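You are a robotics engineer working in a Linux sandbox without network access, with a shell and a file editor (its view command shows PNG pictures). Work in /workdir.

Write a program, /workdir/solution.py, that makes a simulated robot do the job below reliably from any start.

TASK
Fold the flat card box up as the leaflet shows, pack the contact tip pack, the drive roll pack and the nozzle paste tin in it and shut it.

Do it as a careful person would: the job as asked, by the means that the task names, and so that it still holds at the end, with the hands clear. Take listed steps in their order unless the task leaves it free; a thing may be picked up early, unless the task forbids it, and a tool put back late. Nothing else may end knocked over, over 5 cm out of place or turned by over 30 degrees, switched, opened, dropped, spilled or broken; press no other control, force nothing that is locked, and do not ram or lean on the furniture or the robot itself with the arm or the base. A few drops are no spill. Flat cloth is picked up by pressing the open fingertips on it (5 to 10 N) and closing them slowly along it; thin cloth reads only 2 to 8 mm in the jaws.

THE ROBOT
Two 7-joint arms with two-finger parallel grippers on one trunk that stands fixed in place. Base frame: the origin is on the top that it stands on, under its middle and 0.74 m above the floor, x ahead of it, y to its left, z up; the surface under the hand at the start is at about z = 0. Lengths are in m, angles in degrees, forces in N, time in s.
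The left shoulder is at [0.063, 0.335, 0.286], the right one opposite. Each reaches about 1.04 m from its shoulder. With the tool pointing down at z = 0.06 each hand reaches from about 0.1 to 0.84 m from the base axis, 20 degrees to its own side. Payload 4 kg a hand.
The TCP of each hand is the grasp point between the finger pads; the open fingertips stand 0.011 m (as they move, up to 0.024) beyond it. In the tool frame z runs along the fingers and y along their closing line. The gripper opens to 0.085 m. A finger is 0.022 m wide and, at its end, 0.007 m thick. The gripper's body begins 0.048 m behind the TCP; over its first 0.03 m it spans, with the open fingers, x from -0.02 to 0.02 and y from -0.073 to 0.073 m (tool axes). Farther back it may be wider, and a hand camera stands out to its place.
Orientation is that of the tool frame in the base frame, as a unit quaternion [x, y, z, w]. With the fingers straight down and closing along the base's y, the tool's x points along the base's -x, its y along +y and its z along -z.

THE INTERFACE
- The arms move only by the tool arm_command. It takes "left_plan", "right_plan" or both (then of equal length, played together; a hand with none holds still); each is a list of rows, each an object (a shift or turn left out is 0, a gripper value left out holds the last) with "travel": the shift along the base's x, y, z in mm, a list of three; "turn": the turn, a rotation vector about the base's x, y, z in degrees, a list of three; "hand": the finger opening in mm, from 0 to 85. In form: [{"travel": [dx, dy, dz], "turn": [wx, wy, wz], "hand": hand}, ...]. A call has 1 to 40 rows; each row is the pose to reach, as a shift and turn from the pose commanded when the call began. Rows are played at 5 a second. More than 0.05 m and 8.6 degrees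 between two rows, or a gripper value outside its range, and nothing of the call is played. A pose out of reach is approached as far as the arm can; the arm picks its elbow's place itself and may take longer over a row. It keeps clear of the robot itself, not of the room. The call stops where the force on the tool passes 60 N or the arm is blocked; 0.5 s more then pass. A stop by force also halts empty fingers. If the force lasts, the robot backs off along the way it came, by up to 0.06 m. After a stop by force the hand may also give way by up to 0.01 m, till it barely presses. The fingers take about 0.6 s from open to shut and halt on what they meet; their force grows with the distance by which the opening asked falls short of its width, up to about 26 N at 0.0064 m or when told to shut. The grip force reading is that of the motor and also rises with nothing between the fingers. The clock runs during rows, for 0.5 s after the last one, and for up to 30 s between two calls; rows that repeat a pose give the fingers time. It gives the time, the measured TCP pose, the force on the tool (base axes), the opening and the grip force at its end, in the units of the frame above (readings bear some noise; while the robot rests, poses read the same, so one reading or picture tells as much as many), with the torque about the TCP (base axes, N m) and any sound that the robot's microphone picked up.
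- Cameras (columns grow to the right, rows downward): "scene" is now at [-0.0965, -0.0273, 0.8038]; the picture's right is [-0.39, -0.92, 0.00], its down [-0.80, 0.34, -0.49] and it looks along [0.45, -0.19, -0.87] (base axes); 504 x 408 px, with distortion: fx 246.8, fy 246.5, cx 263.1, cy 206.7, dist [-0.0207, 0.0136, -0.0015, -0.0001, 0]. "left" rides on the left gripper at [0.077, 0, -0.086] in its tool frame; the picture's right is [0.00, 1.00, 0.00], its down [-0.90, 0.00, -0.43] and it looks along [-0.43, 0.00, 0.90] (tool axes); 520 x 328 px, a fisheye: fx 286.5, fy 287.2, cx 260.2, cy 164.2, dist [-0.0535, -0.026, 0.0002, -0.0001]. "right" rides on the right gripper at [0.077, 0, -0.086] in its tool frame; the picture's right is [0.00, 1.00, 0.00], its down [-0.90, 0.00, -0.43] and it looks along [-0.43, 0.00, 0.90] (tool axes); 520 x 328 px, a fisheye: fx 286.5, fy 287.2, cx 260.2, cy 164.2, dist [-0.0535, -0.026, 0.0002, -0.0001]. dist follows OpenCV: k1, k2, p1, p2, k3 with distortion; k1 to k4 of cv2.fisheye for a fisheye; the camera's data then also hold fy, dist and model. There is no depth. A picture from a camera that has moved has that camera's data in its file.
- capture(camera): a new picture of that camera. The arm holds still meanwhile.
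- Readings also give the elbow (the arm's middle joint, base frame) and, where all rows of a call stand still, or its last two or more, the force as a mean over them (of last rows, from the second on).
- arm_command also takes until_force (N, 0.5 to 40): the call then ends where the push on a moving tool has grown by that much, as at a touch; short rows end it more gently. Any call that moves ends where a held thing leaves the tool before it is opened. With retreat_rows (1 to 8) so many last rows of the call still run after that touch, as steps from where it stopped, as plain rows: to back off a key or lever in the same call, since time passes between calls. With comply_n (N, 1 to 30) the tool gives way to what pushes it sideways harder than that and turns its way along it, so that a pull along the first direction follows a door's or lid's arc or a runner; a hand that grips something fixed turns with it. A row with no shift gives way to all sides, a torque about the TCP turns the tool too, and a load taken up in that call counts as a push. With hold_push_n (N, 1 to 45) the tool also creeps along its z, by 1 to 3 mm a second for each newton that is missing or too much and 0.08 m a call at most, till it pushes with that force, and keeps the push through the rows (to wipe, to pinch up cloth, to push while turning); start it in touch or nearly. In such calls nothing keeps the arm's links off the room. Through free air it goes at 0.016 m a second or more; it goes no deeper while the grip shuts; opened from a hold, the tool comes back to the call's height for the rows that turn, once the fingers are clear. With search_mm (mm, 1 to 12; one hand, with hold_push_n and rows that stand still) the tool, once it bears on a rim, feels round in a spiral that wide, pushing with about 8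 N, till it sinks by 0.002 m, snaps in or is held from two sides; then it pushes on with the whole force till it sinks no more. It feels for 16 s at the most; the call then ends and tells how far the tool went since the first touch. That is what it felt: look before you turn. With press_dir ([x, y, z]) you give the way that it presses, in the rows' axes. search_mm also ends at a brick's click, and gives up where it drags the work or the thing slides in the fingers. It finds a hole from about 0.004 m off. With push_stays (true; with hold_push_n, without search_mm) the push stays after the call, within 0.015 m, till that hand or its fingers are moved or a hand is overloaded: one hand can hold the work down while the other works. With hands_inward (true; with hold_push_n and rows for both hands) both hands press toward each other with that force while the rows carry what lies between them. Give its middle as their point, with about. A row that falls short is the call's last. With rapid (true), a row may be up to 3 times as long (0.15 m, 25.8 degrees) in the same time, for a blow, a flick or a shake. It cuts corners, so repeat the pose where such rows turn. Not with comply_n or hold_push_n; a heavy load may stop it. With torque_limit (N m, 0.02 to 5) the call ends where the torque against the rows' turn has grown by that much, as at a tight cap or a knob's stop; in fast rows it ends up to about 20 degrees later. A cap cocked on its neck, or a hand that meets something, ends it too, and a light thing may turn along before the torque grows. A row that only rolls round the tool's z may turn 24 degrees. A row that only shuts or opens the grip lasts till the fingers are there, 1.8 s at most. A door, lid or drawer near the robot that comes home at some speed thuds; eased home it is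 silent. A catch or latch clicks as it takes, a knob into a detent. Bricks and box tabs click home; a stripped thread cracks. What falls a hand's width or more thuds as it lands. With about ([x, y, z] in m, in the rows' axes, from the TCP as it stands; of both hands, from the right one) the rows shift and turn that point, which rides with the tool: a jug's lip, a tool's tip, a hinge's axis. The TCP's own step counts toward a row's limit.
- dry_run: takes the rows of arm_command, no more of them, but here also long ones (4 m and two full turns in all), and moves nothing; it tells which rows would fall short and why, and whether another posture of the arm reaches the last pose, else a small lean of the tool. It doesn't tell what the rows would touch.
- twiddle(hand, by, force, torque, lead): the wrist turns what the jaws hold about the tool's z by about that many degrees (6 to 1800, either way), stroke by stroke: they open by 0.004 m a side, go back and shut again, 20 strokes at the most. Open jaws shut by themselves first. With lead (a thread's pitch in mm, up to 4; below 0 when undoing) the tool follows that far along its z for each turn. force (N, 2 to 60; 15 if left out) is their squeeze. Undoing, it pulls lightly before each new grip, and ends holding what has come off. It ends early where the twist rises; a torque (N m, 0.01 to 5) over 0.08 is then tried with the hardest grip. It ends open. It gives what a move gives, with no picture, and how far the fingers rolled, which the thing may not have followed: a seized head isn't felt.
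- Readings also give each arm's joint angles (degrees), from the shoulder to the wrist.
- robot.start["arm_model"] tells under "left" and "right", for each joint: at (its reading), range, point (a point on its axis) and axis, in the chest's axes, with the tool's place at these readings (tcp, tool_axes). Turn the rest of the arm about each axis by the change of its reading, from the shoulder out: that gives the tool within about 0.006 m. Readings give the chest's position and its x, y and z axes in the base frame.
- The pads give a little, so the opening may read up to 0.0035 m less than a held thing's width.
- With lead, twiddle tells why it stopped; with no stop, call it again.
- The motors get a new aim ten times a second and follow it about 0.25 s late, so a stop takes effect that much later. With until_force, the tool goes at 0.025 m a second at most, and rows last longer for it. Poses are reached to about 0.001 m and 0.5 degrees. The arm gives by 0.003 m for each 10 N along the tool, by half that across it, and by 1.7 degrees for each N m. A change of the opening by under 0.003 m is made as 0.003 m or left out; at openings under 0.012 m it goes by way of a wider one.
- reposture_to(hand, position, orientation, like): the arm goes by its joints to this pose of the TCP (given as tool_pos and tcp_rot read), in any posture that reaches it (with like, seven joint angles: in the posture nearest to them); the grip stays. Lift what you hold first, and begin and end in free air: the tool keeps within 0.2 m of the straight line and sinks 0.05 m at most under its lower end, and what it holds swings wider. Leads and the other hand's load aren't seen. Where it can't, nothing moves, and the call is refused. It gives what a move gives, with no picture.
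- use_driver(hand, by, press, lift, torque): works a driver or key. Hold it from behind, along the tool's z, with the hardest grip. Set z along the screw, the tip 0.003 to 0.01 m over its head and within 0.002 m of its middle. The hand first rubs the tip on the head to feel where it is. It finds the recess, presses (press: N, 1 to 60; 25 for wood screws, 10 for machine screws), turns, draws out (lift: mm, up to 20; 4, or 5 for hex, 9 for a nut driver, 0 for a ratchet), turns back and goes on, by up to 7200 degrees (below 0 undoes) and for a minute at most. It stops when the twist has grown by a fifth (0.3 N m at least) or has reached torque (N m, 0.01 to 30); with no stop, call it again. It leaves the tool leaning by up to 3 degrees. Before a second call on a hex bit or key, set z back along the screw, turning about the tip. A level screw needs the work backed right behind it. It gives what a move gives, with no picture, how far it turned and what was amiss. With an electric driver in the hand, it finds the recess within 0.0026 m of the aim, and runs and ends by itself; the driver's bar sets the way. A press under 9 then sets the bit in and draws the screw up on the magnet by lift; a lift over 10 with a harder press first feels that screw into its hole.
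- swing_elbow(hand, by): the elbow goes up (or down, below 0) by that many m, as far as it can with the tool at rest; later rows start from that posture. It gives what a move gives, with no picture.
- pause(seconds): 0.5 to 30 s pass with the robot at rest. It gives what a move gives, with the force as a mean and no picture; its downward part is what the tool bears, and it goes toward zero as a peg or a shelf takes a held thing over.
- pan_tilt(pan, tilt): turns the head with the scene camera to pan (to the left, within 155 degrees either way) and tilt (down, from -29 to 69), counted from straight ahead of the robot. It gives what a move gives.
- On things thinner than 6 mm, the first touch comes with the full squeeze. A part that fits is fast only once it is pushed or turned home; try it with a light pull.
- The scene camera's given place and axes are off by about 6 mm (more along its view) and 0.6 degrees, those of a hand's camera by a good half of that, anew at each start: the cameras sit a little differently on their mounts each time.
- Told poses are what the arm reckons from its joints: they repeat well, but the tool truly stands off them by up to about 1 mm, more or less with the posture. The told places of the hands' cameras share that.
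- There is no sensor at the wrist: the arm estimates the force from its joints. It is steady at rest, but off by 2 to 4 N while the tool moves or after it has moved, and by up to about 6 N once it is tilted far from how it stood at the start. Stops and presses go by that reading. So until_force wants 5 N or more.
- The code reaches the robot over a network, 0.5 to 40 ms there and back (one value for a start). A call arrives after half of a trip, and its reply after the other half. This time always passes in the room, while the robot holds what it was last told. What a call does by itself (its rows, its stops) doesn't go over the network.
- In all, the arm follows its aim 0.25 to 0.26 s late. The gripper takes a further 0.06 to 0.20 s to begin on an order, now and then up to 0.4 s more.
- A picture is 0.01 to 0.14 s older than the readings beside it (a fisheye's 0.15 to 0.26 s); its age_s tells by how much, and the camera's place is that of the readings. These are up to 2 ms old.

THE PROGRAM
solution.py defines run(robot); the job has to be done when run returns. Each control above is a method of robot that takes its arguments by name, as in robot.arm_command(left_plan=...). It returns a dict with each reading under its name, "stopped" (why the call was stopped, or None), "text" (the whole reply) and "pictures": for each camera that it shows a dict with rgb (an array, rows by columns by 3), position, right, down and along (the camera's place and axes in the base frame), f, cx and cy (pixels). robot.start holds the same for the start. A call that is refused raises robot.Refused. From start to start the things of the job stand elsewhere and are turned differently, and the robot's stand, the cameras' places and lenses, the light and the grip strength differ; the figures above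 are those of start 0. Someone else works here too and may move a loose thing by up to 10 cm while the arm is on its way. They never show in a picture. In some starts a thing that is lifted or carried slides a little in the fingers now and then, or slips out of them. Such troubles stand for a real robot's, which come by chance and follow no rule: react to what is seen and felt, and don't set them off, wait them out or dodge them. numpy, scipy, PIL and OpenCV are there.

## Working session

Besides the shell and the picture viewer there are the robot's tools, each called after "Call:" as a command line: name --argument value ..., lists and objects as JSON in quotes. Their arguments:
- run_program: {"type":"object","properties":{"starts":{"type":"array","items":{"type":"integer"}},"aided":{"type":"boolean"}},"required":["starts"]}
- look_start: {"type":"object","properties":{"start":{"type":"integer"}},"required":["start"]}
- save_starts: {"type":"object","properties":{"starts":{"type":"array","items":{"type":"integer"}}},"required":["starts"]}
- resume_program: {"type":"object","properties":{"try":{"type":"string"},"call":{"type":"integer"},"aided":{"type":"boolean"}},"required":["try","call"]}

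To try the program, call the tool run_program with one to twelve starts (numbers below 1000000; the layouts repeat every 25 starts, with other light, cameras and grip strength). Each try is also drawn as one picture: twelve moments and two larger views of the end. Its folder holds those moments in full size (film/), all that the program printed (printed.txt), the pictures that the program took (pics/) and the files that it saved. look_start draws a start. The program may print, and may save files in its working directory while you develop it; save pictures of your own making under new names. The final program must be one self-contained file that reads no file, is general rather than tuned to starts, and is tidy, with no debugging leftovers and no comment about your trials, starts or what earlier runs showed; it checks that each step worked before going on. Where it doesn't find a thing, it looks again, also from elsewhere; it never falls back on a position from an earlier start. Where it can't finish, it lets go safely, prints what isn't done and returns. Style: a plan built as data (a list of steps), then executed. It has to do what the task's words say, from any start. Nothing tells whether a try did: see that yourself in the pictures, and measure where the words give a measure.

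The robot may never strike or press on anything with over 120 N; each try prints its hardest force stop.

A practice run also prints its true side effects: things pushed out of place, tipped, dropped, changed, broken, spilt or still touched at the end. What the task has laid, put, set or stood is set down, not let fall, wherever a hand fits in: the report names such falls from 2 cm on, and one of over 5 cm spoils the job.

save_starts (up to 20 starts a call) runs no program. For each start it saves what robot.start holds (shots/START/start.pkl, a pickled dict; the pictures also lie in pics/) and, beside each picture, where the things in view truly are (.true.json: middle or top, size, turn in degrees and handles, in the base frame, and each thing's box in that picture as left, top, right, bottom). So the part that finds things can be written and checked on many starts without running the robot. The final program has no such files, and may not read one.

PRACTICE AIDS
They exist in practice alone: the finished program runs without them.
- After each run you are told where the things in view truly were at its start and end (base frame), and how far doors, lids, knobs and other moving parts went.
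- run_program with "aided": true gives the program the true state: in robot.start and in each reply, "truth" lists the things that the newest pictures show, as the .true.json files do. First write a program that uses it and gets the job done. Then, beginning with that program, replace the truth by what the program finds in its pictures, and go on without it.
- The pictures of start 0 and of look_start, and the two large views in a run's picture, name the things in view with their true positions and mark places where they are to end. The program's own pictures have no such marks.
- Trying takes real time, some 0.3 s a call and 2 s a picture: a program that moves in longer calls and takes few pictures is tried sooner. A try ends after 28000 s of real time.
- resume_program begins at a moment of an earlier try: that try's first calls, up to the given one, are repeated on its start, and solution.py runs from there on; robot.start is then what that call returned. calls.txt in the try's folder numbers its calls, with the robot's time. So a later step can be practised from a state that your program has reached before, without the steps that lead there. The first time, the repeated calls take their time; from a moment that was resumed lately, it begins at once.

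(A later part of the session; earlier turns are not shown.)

```bash
cd /workdir && cat src/d_plan.py
```

```text
# ---------------------------------------------------------------- choosing postures and routes

@dataclass
class Way:
    """One way for a hand to do something: the poses that it passes, in the frame of the thing."""
    poses: np.ndarray
    opening: float = 0
    cost: float = 0
    detail: dict = field(default_factory=dict)
    hand: str = None
    joints: np.ndarray = None
    merit: float = -9

    @property
    def toll(self):
        return self.cost + 0.15 * self.detail.get("failures", 0)


def rate(hand, ways, frame, scene):
    """Those of the ways that the hand can take, best first, each with its posture and merit."""
    poses = frame @ np.array([way.poses for way in ways])
    opening = np.array([way.opening for way in ways], float)[:, None]
    span = norm(poses[..., :3, 3] - WRIST_TO_TIP * poses[..., :3, 2] - SHOULDER[hand])
    kept = np.flatnonzero((span.min(1) > 255) & (span.max(1) < 722))
    if not len(kept):
        return []
    room = (scene.distance(hand_balls(poses[kept], opening[kept])) - HAND_BALLS[:, 3]).min((1, 2))
    tips = poses[kept][..., :3, 3]
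    room = np.minimum(room, np.where(tips[..., 2] < 2 * CARD, scene.inset(tips) - 10, np.inf).min(1))
    kept, room = kept[room > 6], room[room > 6]
    if not len(kept):
        return []
    joints, elbow, spare = inverse(hand, poses[kept])
    for k in range(1, joints.shape[1]):
        flipped = np.abs(joints[:, k, :, 0, 4] - joints[:, k - 1, :, 0, 4]) > 90
        joints[:, k] = np.where(flipped[..., None, None], joints[:, k, :, ::-1], joints[:, k])
    margin = (np.minimum(joints - JOINT_LOW, JOINT_HIGH - joints) * vec(1, 1, 1, 3, 1, 1, 1)).min((1, 4))
    jump = np.abs(np.diff(joints[..., :5], axis=1, prepend=joints[:, :1, ..., :5])).max((1, 4))
    jump = np.maximum(jump, np.abs(np.diff(joints[..., 6], axis=1, prepend=joints[:, :1, ..., 6])).max(1) - 90)
    arm_room = (scene.distance(arm_balls(hand, poses[kept][:, :, None], elbow)) - ARM_RADIUS).min((1, 3))
    slack = np.minimum(np.minimum(margin / 25, (75 - jump) / 30), arm_room[..., None] / 40)
    slack = np.minimum(slack, np.minimum(np.minimum(room / 22, spare.min(1) / 45), 1)[:, None, None])
    twist = np.abs(joints[..., 4]).max(1)
    merit = np.where(slack > 0.28, slack - np.abs(SWIVELS)[:, None] / 250 - twist / 900, -9).reshape(len(kept), -1)
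    joints = joints.reshape(joints.shape[:2] + (-1, 7))
    rated = [replace(ways[index], hand=hand, joints=joints[k, :, merit[k].argmax()], merit=merit[k].max() - ways[index].toll)
             for k, index in enumerate(kept) if merit[k].max() > -9]
    return sorted(rated, key=lambda way: -way.merit)


def best_single(ways, frame, scene, hands=HANDS):
    rated = [way for hand in hands for way in rate(hand, ways, frame, scene)[:1]]
    return max(rated, key=lambda way: way.merit, default=None)


@dataclass
class Choice:
    work: Way = None
    hold: Way = None
    merit: float = -9

    def shun(self):
        """Makes these ways dearer, so that another try tends to go differently."""
        for way in filter(None, (self.work, self.hold)):
            way.detail["failures"] = way.detail.get("failures", 0) + 1


def best_pair(works, holds, frame, scene):
    """The best working way and holding way that are in line and leave room for each other."""
    best = Choice()
    holds = list(compress(holds, scene.inset(apply(frame, np.array([way.poses[1][:3, 3] for way in holds]))) > 40))
    for hand in HANDS if holds else ():
        workers = rate(hand, works, frame, scene)[:12]
        holders = rate(OTHER[hand], holds, frame, scene) if workers and workers[0].merit > best.merit else []
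        if not holders:
            continue
        waiting, held = [body_balls(OTHER[hand], np.array([way.joints[k] for way in holders]), 0) for k in (0, -1)]
        spots, merits = np.array([way.poses[1][:3, 3] for way in holders]), np.array([way.merit for way in holders])
        for work in workers:
            aside = np.abs(unapply(work.detail["frame"], spots)[:, 1]) if "frame" in work.detail else 0 * merits
            fit = np.flatnonzero((aside < 16) & (merits + 0.1 > best.merit))[:120]
            if work.merit > best.merit and len(fit):
                bodies = body_balls(hand, work.joints, work.opening)
                gap = np.minimum(body_gap(bodies, held[fit]).min(0), body_gap(bodies[:1], waiting[fit])[0])
                merit = np.minimum(np.minimum(work.merit, merits[fit] + 0.1), gap / 30) + 0.05 * (merits[fit] - 1)
                merit[gap < 9] = -9
                if merit.max() > best.merit:
                    best = Choice(work, holders[fit[merit.argmax()]], merit.max())
    return best


GOOD, FAIR = 0.42, 0.08
FOOTING = np.array([(-45, -40, 0), (45, -40, 0), (-45, 50, 0), (45, 50, 0), (0, 95, 0)], float)


@dataclass
class Job:
    """A piece of work on the box: its ways, the holds that go with it and the shapes that the box takes."""
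    works: list
    holds: list
    states: list
    footing: np.ndarray = field(default_factory=lambda: FOOTING)
    hands: tuple = HANDS
    moves_with_box: bool = True

    @cached_property
    def card(self):
        return np.unique(np.vstack([card_points(angles, 20) for angles in self.states]).round(), axis=0)

    def choose(self, box, scene):
        raised = self.card[self.card[:, 2] > CARD]
        if scene.distance(apply(box, raised)).min() < 5 or scene.inset(apply(box, self.footing)).min() < 0:
            return Choice()
        if self.holds:
            return best_pair(self.works, self.holds, box, scene)
        work = best_single(self.works, box, scene, self.hands)
        return Choice(work, None, work.merit) if work else Choice()


def find_slide(start, goal, grips, scene):
    """The best way to slide the box straight from one place to another by one of the grips, if there is one."""
    distance, angle = apart(start, goal)
    frames = np.array([between(start, goal, share) for share in np.linspace(0, 1, int(distance / 12 + angle / 3) + 2)])
    room = scene.distance(placed(frames, card_points(scene.angles)), card=True)
    inset = scene.inset(placed(frames, FOOTING)).min(1)
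    if (room < np.minimum(room[0] - 2, 5)).any() or inset.min() < min(inset[0] - 2, 8):
        return None
    keys = [between(start, goal, share) for share in np.linspace(0, 1, int(angle / 30 + distance / 120) + 3)]
    ways = [replace(grip, poses=np.array([keys[0] @ grip.poses[0]] + [key @ grip.poses[1] for key in keys]
                                         + [keys[-1] @ grip.poses[0]]), detail={"grip": grip.poses[1], "goal": goal})
            for grip in grips]
    best = best_single(ways, np.eye(4), scene)
    return best if best and best.merit > FAIR else None


class Stations:
    """The places before the trunk to which the box could be slid, on a grid of x, y and yaw around where it lies."""
    PITCH = 15
    # A rough hand: x, distance behind the tip and radius of its balls; the last is the wrist.
    BALLS = np.array([(0, 30, 16), (0, 110, 52), (66, 150, 42), (0, WRIST_TO_TIP, 54)])

    def __init__(self, scene, grips, turning):
        self.scene, self.grips = scene, grips
        self.corner = shifted(scene.bench, -scene.bench[:3, :2] @ (scene.bench_half + 90))
        cells = np.mgrid[tuple(slice(0, size, self.PITCH) for size in (*(2 * scene.bench_half + 180), 380))]
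        self.field = scene.distance(apply(self.corner, np.moveaxis(cells, 0, -1)), card=True)
        steps = np.arange(-550, 551, 22)
        frames = grid_frames(scene.box, steps, steps, np.arange(0, 360 if turning else 1, 9))
        self.shape, self.frames = frames.shape[:3], frames.reshape(-1, 4, 4)
        self.start = np.ravel_multi_index((len(steps) // 2, len(steps) // 2, 0), self.shape)

        inset = scene.inset(placed(self.frames, FOOTING)).min(1)
        nodes = np.flatnonzero((inset >= min(inset[self.start] - 1, 10)) & (self.frames[:, 0, 3] >= min(scene.box[0, 3] - 20, 100)))
        room = self.room(nodes, card_points(scene.angles, 30))
        away = norm(np.array(np.unravel_index(nodes, self.shape)[:2]).T - len(steps) // 2)
        free = room >= np.minimum(room[nodes == self.start][0] - 1 + 3 * np.maximum(away - 2, 0), 6)
        nodes, room = nodes[free], room[free]
        movable = np.max([self.promise(hand, grips, nodes) for hand in HANDS], 0) > 0.25
        toll = np.full(len(self.frames), np.inf)
        toll[nodes[movable]] = 1 + np.clip((30 - room[movable]) / 10, 0, 3)
        self.effort = np.full(len(self.frames), np.inf)
        self.effort[self.start] = 0
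        for _ in range(90):
            nearest = ndimage.minimum_filter(self.effort.reshape(self.shape), 3, mode=("nearest", "nearest", "wrap"))
            self.effort = np.minimum(self.effort, nearest.ravel() + toll)

    def gaps(self, points):
        cells = np.moveaxis(unapply(self.corner, points), -1, 0) / self.PITCH
        return ndimage.map_coordinates(self.field, cells, order=1, mode="nearest")

    def room(self, nodes, points):
        return np.concatenate([self.gaps(placed(self.frames[part], points)).min(1)
                               for part in np.array_split(nodes, len(nodes) // 2000 + 1)])

    def promise(self, hand, ways, nodes):
        """A quick guess at the merit of the hand's best way at each of the nodes."""
        best = np.zeros(len(nodes))
        for index in np.random.default_rng(0).permutation(len(ways))[:14]:
            way = ways[index]
            balls = placed(way.poses[1::2], np.column_stack([self.BALLS[:, 0], 0 * self.BALLS[:, 0], -self.BALLS[:, 1]]))
            span = norm(placed(self.frames[nodes], balls[:, -1]) - SHOULDER[hand])
            merit = np.minimum(np.minimum(span.min(1) - 250, 735 - span.max(1)) / 45, 1) - way.cost
            better = np.flatnonzero(merit > best)
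            room = self.gaps(placed(self.frames[nodes[better]], balls.reshape(-1, 3))) - np.tile(self.BALLS[:, 2], len(balls))
            best[better] = np.maximum(best[better], np.minimum(merit[better], room.min(1) / 22))
        return best

    def prospect(self, job, nodes):
        """The same for a whole job."""
        merit = np.zeros(len(nodes))
        able = np.flatnonzero(self.scene.inset(placed(self.frames[nodes], np.vstack([FOOTING, job.footing]))).min(1) > 8)
        able = able[self.room(nodes[able], job.card[job.card[:, 2] > CARD][::7]) > 8]
        for hand in job.hands:
            work = self.promise(hand, job.works, nodes[able])
            fit, work = able[work > 0], work[work > 0]
            hold = self.promise(OTHER[hand], job.holds, nodes[fit]) if job.holds else 1
            merit[fit] = np.maximum(merit[fit], np.minimum(work, hold + 0.15))
        return np.minimum(merit, 0.8)

    def slides(self, node):
        """Straight slides that lead to the node, if there are any."""
        path, moves = [node], np.array(list(product((0, -1, 1), repeat=3)))
        while path[-1] != self.start:
            around = np.ravel_multi_index((np.unravel_index(path[-1], self.shape) + moves).T, self.shape, ("clip", "clip", "wrap"))
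            path.append(around[self.effort[around].argmin()])
        slides, done = [], len(path) - 1
        while done > 0:
            for ahead in np.unique(np.linspace(0, done - 1, 8).astype(int)):
                slide = find_slide(self.frames[path[done]], self.frames[path[ahead]], self.grips, self.scene)
                if slide:
                    break
            else:
                return None
            slides, done = slides + [slide], ahead
        return slides

    def find(self, jobs, later, least, margin):
        """Slides to a place with that margin round the walls, where one of the jobs has more than the least merit."""
        nodes, card = np.flatnonzero(np.isfinite(self.effort)), card_points(self.scene.angles, 30)
        room = self.room(nodes, np.vstack([card[card[:, 2] > CARD], 60 * Z]))
        prospects = np.array([self.prospect(job, nodes) for job in jobs])
        kept = (prospects.max(0) > 0.2) & (room > margin)
        if not kept.any():
            return None
        nodes, prospects = nodes[kept], prospects[:, kept]
        rank = (prospects.max(0) + prospects.sum(0) + 0.5 * sum(self.prospect(job, nodes) for job in later)
                + np.minimum(room[kept], 45) / 80 - self.effort[nodes] / 40)
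        cells, best = np.array(np.unravel_index(nodes, self.shape)).T, None
        for attempt in range(70):
            k = rank.argmax()
            merit = max(jobs[j].choose(self.frames[nodes[k]], self.scene).merit for j in np.argsort(-prospects[:, k])[:2])
            slides = self.slides(nodes[k]) if merit > least else None
            if slides:
                best, least = slides, merit + 0.05
            if best and (least > GOOD + 0.15 or (least > GOOD and attempt > 20)):
                break
            rank -= 0.5 * (np.abs(cells - cells[k]).max(1) <= 1) + 0.1 * (np.abs(cells - cells[k]).max(1) <= 3)
            rank[k] = -np.inf
        return best


class Router:
    """Finds joint-space routes for one arm through free air."""
    WEIGHTS = vec(1, 1, 1, 1, .5, .6, .3)
    rng = np.random.default_rng(0)

    def __init__(self, hand, scene, opening, other_body, caution):
        self.hand, self.scene, self.opening, self.other_body, self.caution = hand, scene, opening, other_body, caution
        self.over_bench = False

    def room(self, joints):
        balls = body_balls(self.hand, joints, self.opening)
        gaps = np.minimum(self.scene.distance(balls), balls[..., 2])
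        if self.scene.box is not None:
            low = balls[..., 2] < 330
            gaps[low] = np.minimum(gaps[low], self.scene.box_distance(balls[low]))
        if self.over_bench:
            gaps[:, 0] = np.min([gaps[:, 0], self.scene.inset(balls[:, 0]), 280 - balls[:, 0, 2]], 0)
        own = norm(balls[:, :-12, None] - balls[:, None, -4:]).min(-1) - ARM_RADIUS
        gaps[:, :-12] = np.minimum(gaps[:, :-12], own)
        return np.minimum((gaps - BALL_RADII).min(-1), body_gap(balls, self.other_body[None])[:, 0] - self.caution)

    def advance(self, first, last):
        """The postures on the way while there is ample room, or as much as at an end of the route that is near."""
        samples = np.linspace(first, last, int(np.abs(last - first).max() / 2.5) + 2)
        wanted = np.min([least + 0.8 * np.abs(samples - end).max(-1) for end, least in self.ends], 0)
        free = self.room(samples) >= np.minimum(wanted, 30)
        return samples if free.all() else samples[:max(free.argmin() - 1, 1)]

    def clear(self, first, last):
        return np.array_equal(self.advance(first, last)[-1], last)

    def guess(self, near, toward):
        """A posture to try: one that lifts the hand from near where it is, or any between the two, roughly."""
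        if self.rng.random() < 0.5:
            guess = near + self.rng.random(7) * (toward - near) + self.rng.normal(0, 30, 7)
        else:
            joints = near + self.rng.uniform(0, 0.7) * (self.rng.random() < 0.5) * (toward - near)
            target = shifted(forward(self.hand, joints)[0], self.rng.normal(0, 60, 3) + self.rng.uniform(30, 260) * Z)
            tilt = turn(self.rng.normal(size=3), self.rng.uniform(0, 25))
            guess = nearest_posture(self.hand, target @ pose(np.zeros(3), tilt), joints)
        return np.clip(guess, JOINT_LOW + 8, JOINT_HIGH - 8)

    def route(self, start, goal, attempts, over_bench=False):
        """Grows a tree of routes from either end till they meet."""
        self.over_bench = over_bench
        self.ends = list(zip((start, goal), self.room(np.array([start, goal])) - 3))
        if body_gap(body_balls(self.hand, goal[None], self.opening), self.other_body[None]).min() < 3:
            return None
        if self.clear(start, goal):
            return [start, goal]
        trees = ([[start]], [[goal]])
        for attempt in range(attempts):
            mine, theirs = trees[attempt % 2], trees[1 - attempt % 2]
            aim, branches = self.guess(mine[self.rng.integers(len(mine))][-1], theirs[0][0]), []
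            for tree in (mine, theirs):
                branch = tree[norm((np.array([branch[-1] for branch in tree]) - aim) * self.WEIGHTS).argmin()]
                way = self.advance(branch[-1], aim)
                if len(way) < 2:
                    break
                aim = way[-1]
                tree.append(branch + [aim])
                branches.append(tree[-1])
            if len(branches) == 2 and np.array_equal(branches[0][-1], aim):
                return self.shortened((branches[0] + branches[1][-2::-1])[::1 - 2 * (attempt % 2)])
        return None

    def shortened(self, route):
        for _ in range(40):
            first, last = np.sort(self.rng.uniform(0, len(route) - 1, 2))
            a, b = [route[int(at)] + at % 1 * (route[int(at) + 1] - route[int(at)]) for at in (first, last)]
            if int(first) < int(last) and self.clear(a, b):
                route = route[:int(first) + 1] + [a, b] + route[int(last) + 1:]
        kept, at = route[:1], 0
        while at < len(route) - 1:
            at = next(k for k in range(len(route) - 1, at, -1) if k == at + 1 or self.clear(route[at], route[k]))
            kept.append(route[at])
        return kept

    def strides(self, route):
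        """The route in strides so short that the tool keeps near the straight line of each."""
        stops = []
        for a, b in zip(route, route[1:]):
            tips = forward(self.hand, np.linspace(a, b, 9))[0][:, :3, 3]
            bow = rod_distance(tips, tips[0], tips[-1] + 1e-3, 0).max()
            if bow > 90 or tips[:, 2].min() < tips[[0, -1], 2].min() - 25 or np.abs(b - a).max() > 120:
                stops += self.strides([a, (a + b) / 2, b])
            else:
                stops.append(b)
        return stops
```

```bash
cd /workdir && cat src/h_cell.py src/e_rig.py
```

```text
# ---------------------------------------------------------------- getting box and hands into place

class Cell:
    """The robot at its bench."""

    def __init__(self, robot):
        self.rig, self.scene = Rig(robot), Scene()
        self.eyes = Eyes(self.rig, self.scene)
        self.shape = {}      # the angles that the steps done so far are meant to leave
        self.packed = {}     # the items in the box, in the box frame
        # Each hand first looks at the blank from two sides, which shows how its camera sits.
        self.first_looks = [(hand, None) for hand in HANDS]

    def lift(self, hand, height=80):
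        """Takes the load off the hand and raises it clear of the box, aslant if the arm cannot go straight up."""
        rig, here = self.rig, self.rig.measured(hand)
        if here[2, 3] > height - 5:
            return
        with suppress(OutOfReach):
            return rig.move(hand, here, shifted(here, 5 * Z), shifted(here, (height - here[2, 3]) * Z), step=15)
        shifts = np.array([turn(Z, bearing) @ vec(side, 0, height - rig.aim[hand][2, 3])
                           for side in (25, 50) for bearing in range(0, 360, 45)])
        bodies = rig.body(hand) + shifts[:, None]
        room = np.minimum((self.scene.distance(bodies) - BALL_RADII).min(1), body_gap(bodies, rig.body(OTHER[hand])[None])[:, 0])
        for k in np.argsort(norm(shifts) - np.minimum(room, 20) * 2):
            if room[k] > 0 and rig.can_shift(hand, shifts[k]):
                with suppress(OutOfReach):
                    return rig.nudge(hand, shifts[k], step=15)

    def park(self, hand, bodies):
        """Takes the arm to the nearest resting place on its own side that is well clear of the bodies."""
        side = np.sign(SHOULDER[hand][1])
        rests = [Way(pose(SHOULDER[hand] * vec(1, 1, 0) + turn(Z, side * bearing) @ vec(radius, 0, 0) + height * Z,
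                          upright(turn(Z, side * bearing + spin) @ X))[None], 85)
                 for radius, height, bearing, spin in product((240, 330, 450), (200, 340), range(-100, 141, 20), range(0, 360, 90))]
        postures = np.array([way.joints[0] for way in rate(hand, rests, np.eye(4), self.scene) if way.merit > 0.8])
        gap = body_gap(body_balls(hand, postures, 85), np.concatenate([bodies, self.rig.body(OTHER[hand])[None]])).min(1)
        cost = norm((postures - self.rig.posture(hand)) * Router.WEIGHTS) + 3 * np.maximum(100 - gap, 0)
        for _ in range(6):
            posture = postures[cost.argmin()]
            if self.rig.travel(hand, posture, self.scene, 400):
                return
            cost += np.maximum(120 - 2 * norm((postures - posture) * Router.WEIGHTS), 0)
        raise NoRoute(f"the {hand} arm has no way to a resting place")

    def go(self, *ways):
        """Takes the arms to where their ways begin; an arm that has none gets out of the way."""
        for hand in HANDS:
            self.lift(hand)
        for attempt in range(3):
            with suppress(NoRoute):
                if attempt == 2:
                    self.stand_clear()
                for way in ways[::-1] if attempt or len(ways) == 1 else ():
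                    other, bodies = OTHER[way.hand], body_balls(way.hand, way.joints, way.opening)
                    if attempt or body_gap(bodies, self.rig.body(other)[None]).min() < 45:
                        self.park(other, bodies)
                for order in (ways, ways[::-1])[:len(ways)]:
                    if all(self.rig.travel(way.hand, way.joints[0], self.scene, 1500 if attempt else 300) for way in order):
                        return
        raise NoRoute("there is no free route for the arms")

    def stand_clear(self):
        """Takes both arms away from where they are, and out of the head's sight of the box."""
        for hand in HANDS:
            self.lift(hand, 170)
        box = self.scene.box
        sight = [] if box is None else [np.linspace(HEAD, apply(box, y * Y), len(BALL_RADII)) for y in (-90, 200)]
        waiting = [] if self.scene.bench is None else list(HANDS)
        for hand in HANDS + HANDS[:1]:
            if hand in waiting:
                with suppress(NoRoute):
                    self.park(hand, np.array(sight or [self.rig.body(hand)]))
                    waiting.remove(hand)

    def view(self, point, distance, hands=HANDS, unlike=None):
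        """Takes a hand to where its camera looks down on the point, turned away from an earlier view; gives the way."""
        ways = viewing_ways(point, distance)
        if unlike:
            ways = [replace(way, cost=way.cost + 0.6 * way.poses[0][:3, 0] @ unlike.poses[0][:3, 0]) for way in ways]
        way = best_single(ways, np.eye(4), self.scene, hands)
        if way:
            self.go(way)
            self.rig.grip(way.hand, way.opening)
        return way

    def take_stock(self):
        """Looks for all that is not known well enough to go on."""
        eyes = self.eyes
        if eyes.lost:
            if eyes.panorama:
                self.stand_clear()
            eyes.survey()
        while self.first_looks:
            hand, unlike = self.first_looks[0]
            way = self.view(apply(self.scene.box, 65 * Y), 330, [hand], unlike)
            self.first_looks[:1] = [(hand, way)] if way and not unlike else []
            eyes.panorama.append(eyes.watch_box([hand])[0])
            if not self.first_looks:
                eyes.sharpen()
        if eyes.handled:
            eyes.watch_box(HANDS)
        for name in ITEMS:
            if name not in self.scene.items and name not in self.packed:
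                self.search(name)
        for name, frame in list(self.scene.items.items()):
            if "front" in self.shape and np.abs(unapply(self.scene.box, frame[:3, 3])).max() < 68:
                self.packed[name] = np.linalg.inv(self.scene.box) @ self.scene.items.pop(name)

    def search(self, name):
        """Looks for the item where it last was, then with the head, and then wherever the bench has not been seen bare."""
        def is_near(point):
            way = self.view(point, 330)
            return way and self.eyes.spot_item(name, point, [way.hand])

        if name in self.eyes.last_seen and is_near(self.eyes.last_seen.pop(name)[:3, 3]):
            return
        self.stand_clear()
        self.eyes.look_round()
        if not self.eyes.note_items(self.eyes.panorama, [name]) and not any(map(is_near, self.eyes.likely_places(name))):
            raise Trouble(f"the {name} is nowhere to be seen")

    def inspect(self, creases):
        """Looks at the panels of these creases from close by and from several sides, as long as one is in doubt."""
        way = None
        for _ in range(3):
            name = next((name for name in creases if name in self.eyes.unseen), None)
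            if name:
                middle = apply(self.scene.box @ panel_frames(self.scene.angles)[name], PANELS[name].outline.mean(0))
                log('   inspect', short(name))
                way = self.view(middle, 270, unlike=way)
                self.eyes.watch_box(HANDS)

    def grips(self):
        """Ways to take hold of the box for a slide, and whether they can turn it."""
        walls = [name for name in (("side", 1), ("side", -1), "front") if name in self.shape]
        return (pinching_ways(walls), True) if walls else (holding_ways((0,), (30, 55), [], (0, 12, 26)), False)

    def slide(self, goal):
        grips, pinch = self.grips()
        way = find_slide(self.scene.box, goal, grips, self.scene)
        if way is None:
            raise Trouble("the box cannot be slid to its place")
        log('slide', way.hand, round(way.merit, 2), unapply(self.scene.box, goal[:3, 3])[:2], round(wrap(yaw_of(goal) - yaw_of(self.scene.box))), 'pinch' if pinch else 'DRAG')
        self.go(way)
        self.rig.grip(way.hand, way.opening)
        self.eyes.watch_box([way.hand], within=12)
        (slide_by_wall if pinch else drag_flat)(self.rig, way.hand, way.detail["grip"], self.scene.box, goal)
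        self.scene.box = goal
        self.eyes.doubt(shift=10 if pinch else 40, yaw=3 if pinch else 8)
        self.eyes.watch_box([way.hand])

    def prepare(self, steps, later, choosy):
        """Picks one of the steps and how to do it. If none goes well where the box lies, slides it.

        A choosy search leaves out cramped places and awkward postures."""
        jobs, least = [step.job(self.shape, self.scene) for step in steps], 0.3 if choosy else FAIR
        for wanted in (GOOD, 0.3, least, least, least):
            choices = [job.choose(self.scene.box, self.scene) for job in jobs]
            step, choice = max(zip(steps, choices), key=lambda option: option[1].merit)
            if choice.merit > wanted or not jobs[0].moves_with_box:
                break
            shape = {name: angle for done in [self.shape] + [step.result for step in steps] for name, angle in done.items()}
            slides = Stations(self.scene, *self.grips()).find(
                jobs, [step.job(shape, self.scene) for step in later], max(choice.merit + 0.12, least), 28 * choosy)
            if not slides:
                break
            for slide in slides:
                self.slide(slide.detail["goal"])
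            choice = Choice()
        if choice.merit < least:
            return step, Choice()
        log('choice', step, round(choice.merit, 2), choice.work.hand, choice.work.poses[1][:3, 3], choice.work.poses[1][:3, 2], *(['hold', choice.hold.poses[1][:3, 3], choice.hold.poses[1][:3, 2]] if choice.hold else []))
        return step, choice

    def take_hold(self, choice, force):
        """Brings both hands over the box, looks at it once more and presses it down with one of them."""
        rig, hold = self.rig, choice.hold
        self.go(hold, choice.work)
        rig.play({hand: [(rig.aim[hand], 0)] for hand in HANDS if rig.opening(hand) > 2} or {hold.hand: [rig.aim[hold.hand]]})
        self.eyes.watch_box(HANDS, within=12)
        rig.move(hold.hand, self.scene.box @ hold.poses[0], shifted(self.scene.box @ hold.poses[1], 6 * Z))
        rig.bear(hold.hand, self.scene.box @ hold.poses[1], -force * Z, 12)

    def let_go(self):
        """Frees both hands from whatever they touch or pinch. One that is in the other's way gets a second turn."""
        for hand in HANDS + HANDS[:1]:
            with suppress(Trouble):
                if 1 < self.rig.opening(hand) < 15:
                    self.rig.move(hand, self.rig.measured(hand), (self.rig.measured(hand), 30))
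                self.lift(hand)


# ---------------------------------------------------------------- driving the robot

MOST_GIVE = 28     # an arm that lags its aim by much more counts as blocked


class Rig:
    """The robot in this program's units, with the poses last commanded."""

    def __init__(self, robot):
        self.robot, self.reading = robot, robot.start
        self.aim = {hand: self.measured(hand) for hand in HANDS}
        self.clicks = 0

    def measured(self, hand):
        axes = Rotation.from_quat(self.reading[hand + "_tcp_rot"]).as_matrix()
        return pose(1000 * np.array(self.reading[hand + "_tool_pos"]) + TCP_TO_TIP * axes[:, 2], axes)

    def force(self, hand):
        return np.array(self.reading[hand + "_contact_force"])

    def opening(self, hand):
        return 1000 * self.reading[hand + "_gripper_width"]

    def is_holding(self, hand):
        return self.opening(hand) > 12 and self.reading[hand + "_finger_force"] > 8

    def posture(self, hand):
        return nearest_posture(hand, self.aim[hand], np.array(self.reading[hand + "_joint angles"]))

    def body(self, hand):
        return body_balls(hand, self.posture(hand), self.opening(hand))

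    def call(self, control, **arguments):
        try:
            return getattr(self.robot, control)(**arguments)
        except self.robot.Refused as refusal:
            self.aim = {hand: self.measured(hand) for hand in HANDS}
            raise Trouble(f"the robot refused: {refusal}") from None

    def take(self, reply, hands=(), may_stop=False):
        self.reading = reply
        self.clicks += " ".join(re.findall("heard:(.*)", reply["text"])).count("click")
        log_reply(self, reply)
        if reply["stopped"] or "out of reach" in reply["text"]:
            self.aim.update({hand: self.measured(hand) for hand in (HANDS if reply["stopped"] else hands)})
            if not reply["stopped"]:
                raise OutOfReach("a pose was out of reach")
            if not may_stop:
                raise Trouble(f"the arm {reply['stopped']}")

    def rows(self, hand, waypoints, step):
        """Poses and openings, one for each row; a waypoint is a pose or a pose with an opening."""
        rows, last = [], self.aim[hand]
        for waypoint in waypoints:
            target, opening = waypoint if isinstance(waypoint, tuple) else (waypoint, None)
            distance, angle = apart(last, target)
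            count = max(1, int(np.ceil(max(distance / step, angle / 8) - 1e-6)))
            rows += [(between(last, target, (k + 1) / count), opening) for k in range(count)]
            last = target
        return rows

    def play(self, plans, step=30, carrying=False, **options):
        """Moves the hands together, each through its waypoints."""
        rows = {hand: self.rows(hand, waypoints, step) for hand, waypoints in plans.items()}
        first, count = 0, max(map(len, rows.values()))
        while first < count:
            arguments = {}
            for hand, all_rows in rows.items():
                begin, plan = self.aim[hand], []
                for k in range(first, min(first + 40, count)):
                    target, opening = all_rows[min(k, len(all_rows) - 1)]
                    spin = Rotation.from_matrix(target[:3, :3] @ begin[:3, :3].T).as_rotvec()
                    plan.append({"travel": ((target - begin) @ vec(0, 0, -TCP_TO_TIP, 1))[:3].tolist(),
                                 "turn": np.degrees(spin).tolist()})
                    if opening is not None:
                        plan[-1]["hand"] = float(opening)
                arguments[hand + "_plan"], self.aim[hand] = plan, target
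            reply = self.call("arm_command", **arguments, **options)
            let_go, idle = re.search(r"row (\d+).*held thing left", reply["stopped"] or ""), {
                hand: [self.aim[hand]] for hand in HANDS if hand not in plans}
            self.take(reply, plans, "until_force" in options or (let_go and not carrying))
            if let_go:
                if idle:
                    self.play(idle, 8)
                remaining = {hand: all_rows[min(first + int(let_go[1]) - 1, len(all_rows) - 1):] for hand, all_rows in rows.items()}
                return self.play(remaining, step + 1, **options)
            if reply["stopped"]:
                return
            first += 40

    def move(self, hand, *waypoints, **options):
        self.play({hand: waypoints}, **options)

    def push(self, hand, *waypoints, limit=20):
        """Moves the hand slowly against card, which should give way before the force grows by the limit."""
        self.move(hand, *waypoints, step=8, until_force=limit)
        if self.reading["stopped"]:
            raise Trouble("the card did not give way")

    def nudge(self, hand, shift, **options):
        self.move(hand, shifted(self.aim[hand], shift), **options)

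    def can_shift(self, hand, shift):
        rows = [{"travel": (share * shift).tolist()} for share in (0.2, 0.5, 1)]
        return "fall short" not in self.call("dry_run", **{hand + "_plan": rows})["text"]

    def grip(self, hand, opening):
        self.move(hand, (self.aim[hand], opening))

    def wait(self, seconds):
        self.take(self.call("pause", seconds=seconds))

    def loaded(self, hand, target, force):
        """The pose to ask for so that the fingertips push with that force when they are at the target."""
        give = compliance(hand, self.posture(hand)) @ force
        return shifted(target, give * min(1, MOST_GIVE / max(norm(give), 1)))

    def bear(self, hand, target, force, leeway):
        """Pushes with the force from about the target on, till the fingertips go no further. Gives their pose."""
        direction, here = unit(force), target
        for _ in range(6):
            self.move(hand, self.loaded(hand, here, force), step=5)
            further = (self.measured(hand) - here)[:3, 3] @ direction
            here = shifted(here, further * direction)
            log_bear(self, hand, further, force)
            if abs((here - target)[:3, 3] @ direction) > leeway:
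                break
            if abs(further) < 1:
                return here
        raise Trouble("the hand found nothing to bear on where it should be")

    def insist(self, hand):
        """Makes up for how far the arm gives under its load."""
        target = self.aim[hand][:3, 3]
        for _ in range(3):
            missing = target - self.measured(hand)[:3, 3]
            if np.linalg.norm(missing) < 1 or np.linalg.norm(self.force(hand)) > 24:
                break
            self.nudge(hand, missing)

    def travel(self, hand, goal, scene, attempts=600):
        """Takes the arm to the posture through free air, a laden hand low over the bench if it can; False if there is no route."""
        if np.abs(goal - self.posture(hand)).max() < 0.5:
            return True
        for caution in (15, 40, 65):
            router = Router(hand, scene, self.opening(hand), self.body(OTHER[hand]), caution)
            route = self.is_holding(hand) and router.route(self.posture(hand), goal, 500, over_bench=True)
            route = route or router.route(self.posture(hand), goal, attempts)
            if route is None:
                break
            with suppress(OutOfReach):
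                for joints in router.strides(route):
                    self.stride(hand, joints)
                return True
        return False

    def stride(self, hand, joints):
        """Goes by the joints; where the robot won't, as it is close to the other arm, by rows along the same path."""
        path = forward(hand, np.linspace(self.posture(hand), joints, 9))[0]
        try:
            reply = self.call(
                "reposture_to", hand=hand, position=(apply(path[-1], -TCP_TO_TIP * Z) / 1000).tolist(),
                orientation=Rotation.from_matrix(path[-1, :3, :3]).as_quat().tolist(), like=joints.tolist())
        except Trouble:
            log('   by rows', hand)
            return self.move(hand, *path[1:])
        self.aim[hand] = path[-1]
        self.take(reply, [hand])
        log_stride(self, hand, joints)
```

```bash
cd /workdir && grep -n "" runs/097_start2026/calls.txt | awk -F: '$1>0' | grep -E " (92[0-9]|93[0-9]|95[5-9]|96[0-9]|100[5-9]|101[0-9]|105[0-9]|107[0-9]|108[0-9])\.[0-9]" | cut -c1-220; head -5 runs/097_start2026/calls.txt; cat dev/debug.py | head -80
```

```text
590:590 921.6 s reposture_to
591:591 923.4 s arm_command
592:592 924.8 s pan_tilt
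593:593 925.8 s pause
594:594 925.9 s capture
595:595 925.9 s capture
596:596 927.1 s arm_command
597:597 928.8 s arm_command
598:598 930.4 s arm_command
599:599 931.6 s arm_command
600:600 934.0 s reposture_to
601:601 938.2 s reposture_to
610:610 955.1 s pause
611:611 955.1 s capture
612:612 955.1 s capture
613:613 956.3 s arm_command
614:614 958.0 s arm_command
615:615 959.6 s arm_command
616:616 960.7 s arm_command
617:617 962.8 s reposture_to
618:618 966.1 s reposture_to
643:643 1005.9 s pan_tilt
644:644 1006.9 s pause
645:645 1006.9 s capture
646:646 1007.0 s capture
647:647 1008.1 s arm_command
648:648 1009.8 s arm_command
649:649 1011.5 s arm_command
650:650 1012.6 s arm_command
651:651 1014.9 s reposture_to
652:652 1017.9 s reposture_to
677:677 1050.1 s pause
678:678 1050.1 s capture
679:679 1050.1 s capture
680:680 1051.4 s arm_command
681:681 1053.1 s arm_command
682:682 1054.7 s arm_command
683:683 1055.8 s arm_command
684:684 1057.5 s reposture_to
692:692 1070.6 s arm_command
693:693 1071.6 s pause
694:694 1071.7 s capture
695:695 1071.7 s capture
696:696 1072.9 s arm_command
697:697 1074.6 s arm_command
698:698 1076.2 s arm_command
699:699 1077.4 s arm_command
700:700 1079.1 s reposture_to
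701:701 1084.3 s reposture_to
702:702 1086.6 s reposture_to
703:703 1088.0 s pan_tilt
704:704 1089.0 s pause
705:705 1089.0 s capture
706:706 1089.0 s capture
707:707 1089.8 s arm_command
1 3.3 s pan_tilt
2 4.3 s pause
3 4.3 s capture
4 6.2 s pan_tilt
5 7.2 s pause


# ---------------------------------------------------------------- DEVELOPMENT ONLY
import time, json, pickle
np.set_printoptions(precision=1,suppress=True,linewidth=150)
def log(*a): print(*a)
def wrap(a): return (a+180)%360-180
def cpu(): return f'cpu {time.process_time():.0f}'
MOCK=False; VERBOSE=False; RIG=None
def log_reply(rig,o):
    if not MOCK:
        with open('contact.txt','a') as f:
            for h in HANDS: f.write(json.dumps(dict(h=h,t=o['clock'],aim=rig.aim[h].round(4).tolist(),m=rig.measured(h).round(4).tolist(),F=list(o[h+'_contact_force']),T=list(o[h+'_torque']),q=list(o[h+'_joint angles']),w=o[h+'_gripper_width'],stop=o['stopped']))+'\n')
    for l in o['text'].split('\n'):
        k=l.split(':')[0]
        if k in('clock','chest position','chest axes','head pan, tilt') or k.startswith(('left_','right_')) or 'joints allow' in k or 'as much as was asked' in l or not l: continue
        print('   !',o['clock'],l[:170])
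def log_stride(rig,h,q):
    d=np.array(rig.reading[h+'_joint angles'])-q
    if np.abs(d).max()>12 or VERBOSE: print('  stride',h,rig.reading['clock'],np.round(q),'off',np.round(d))
Tracker.place_error=lambda s: np.sqrt(np.diag(s.spread)[:3] @ vec(1, 1, 4))
def log_fit(tr,match,change): tr.match=match
def log_bear(rig,h,further,force):
    if VERBOSE: print('     bear',round(further,1),'want',force,'felt',-rig.force(h))
TN={'front wall':'front','wall top':'top','inner wall':'inner','back wall':'back','lid':'lid','lid flap':'flap'}
for _n,_s in(('right',1),('left',-1)):
    TN[_n+' side']=('side',_s); TN[_n+' lid wing']=('wing',_s); TN[_n+' front ear']=('ear',_s,-1); TN[_n+' back ear']=('ear',_s,1)
def short(k): return k if isinstance(k,str) else 'RL'[k[1]<0]+('' if len(k)<3 else 'bf'[k[2]<0])+k[0]
def read_truth(T):
    out=dict(angles={},items={})
    for t in T:
        if 'centre' not in t: continue
        n=t['name']; f=flat_pose(t['centre'][0]*1000,t['centre'][1]*1000,t.get('yaw',0))
        if 'now' in t: out['angles'][TN[n[14:]]]=t['now']
        elif n=='flat card box':
            tilt=t['tilt']; out['tilt']=tilt; out['box']=f@flat_pose(0,-WALL_Y*(1-cos_sin(tilt)[0]),0)
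        elif n=='leaflet': out['leaflet']=f
        elif n in ITEMS: out['items'][n]=f; out[n]=t
    return out
def peek(tag,only=('back','lid','flap','wing')):
    if MOCK: return
    T=read_truth(RIG.robot.capture(camera='left').get('truth',[])+RIG.robot.capture(camera='right').get('truth',[]))
    print('  peek',tag,' '.join(sorted(f'{short(k)}={v:.0f}' for k,v in T['angles'].items() if any(o in short(k) for o in only))),*[RIG.force(h) for h in HANDS])
_print=print
def print(*a,**k):
    if MOCK: return _print(*a,**k)
    with open('log.txt','a') as f: _print(*a,file=f)
    if LOUD or str(a[0]).startswith(('Setback','Traceback','Once more')) or (str(a[0]).startswith('Not done') and not SAID): _print(*a)
    if str(a[0]).startswith('Not done'): SAID.append(1)
LOUD=False; SAID=[]
def save_state(cell,plan):
    e=cell.eyes
    with open(MOCK+'.pkl' if MOCK else 'states.pkl','ab') as f: pickle.dump(dict(clock=cell.rig.reading['clock'],scene=cell.scene.__dict__,shape=cell.shape,packed=cell.packed,plan=[[str(s) for s in st] for st in plan],
        eyes={k:getattr(e,k,None) for k in('loose','unseen','lost','handled','last_seen')},spread=hasattr(e,'tracker') and e.tracker.spread,cams=hasattr(e,'tracker') and {k:c.__dict__ for k,c in e.tracker.cameras.items()},first=len(cell.first_looks)),f)
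def restore(robot,folder):
    global LOUD; LOUD=True
    S=[]
    with open('/workdir/runs/'+folder+'/states.pkl','rb') as f:
        while True:
            try: S.append(pickle.load(f))
            except EOFError: break
    s=[s for s in S if s['clock']<=robot.start['clock']+.05][-1]; cell=Cell(robot); cell.scene.__dict__.update(s['scene']); cell.shape,cell.packed=s['shape'],s['packed']
    cell.eyes.__dict__.update(s['eyes']); cell.eyes.tracker.spread=s['spread']; cell.first_looks=[]; cell.eyes.panorama=[None]
    for k,c in s['cams'].items(): cell.eyes.tracker.cameras[k].__dict__.update(c)
    names=sum(s['plan'],[]); plan=[[x for x in st if str(x) in names] for st in make_plan()]
    return cell,[st for st in plan if st]
_run=run
def run(robot):
    try: _run(robot)
    except Exception:
        import traceback; print('Traceback '+' | '.join(l.strip() for l in traceback.format_exc().split('\n') if l.strip() and not set(l.strip())<=set('~^'))[-420:])
TRUTH=dict(angles={},items={}); FRESH=[]; LOOK=[0]
def log_picture(eyes,camera,reply):
    global RIG; RIG=eyes.rig; t=reply.get('truth',[]); FRESH.extend(t)
    if MOCK: return
    pic=dict(reply['pictures'][camera]); pic['rgb']=cv2.imencode('.png',pic['rgb'])[1]; e=eyes
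    with open('looks.pkl','ab') as f:
        pickle.dump(dict(n=LOOK[0],cam=camera,pic=pic,truth=t,reading={k:v for k,v in e.rig.reading.items() if k not in('pictures','truth','text','arm_model')},scene=e.scene.__dict__,
            eyes={k:getattr(e,k) for k in('loose','unseen')},spread=e.tracker.spread,cams={k:c.__dict__ for k,c in e.tracker.cameras.items()}),f)
def log_leads(eyes,leads,fit): eyes.leads=leads; eyes.tracker.match=fit.match
```

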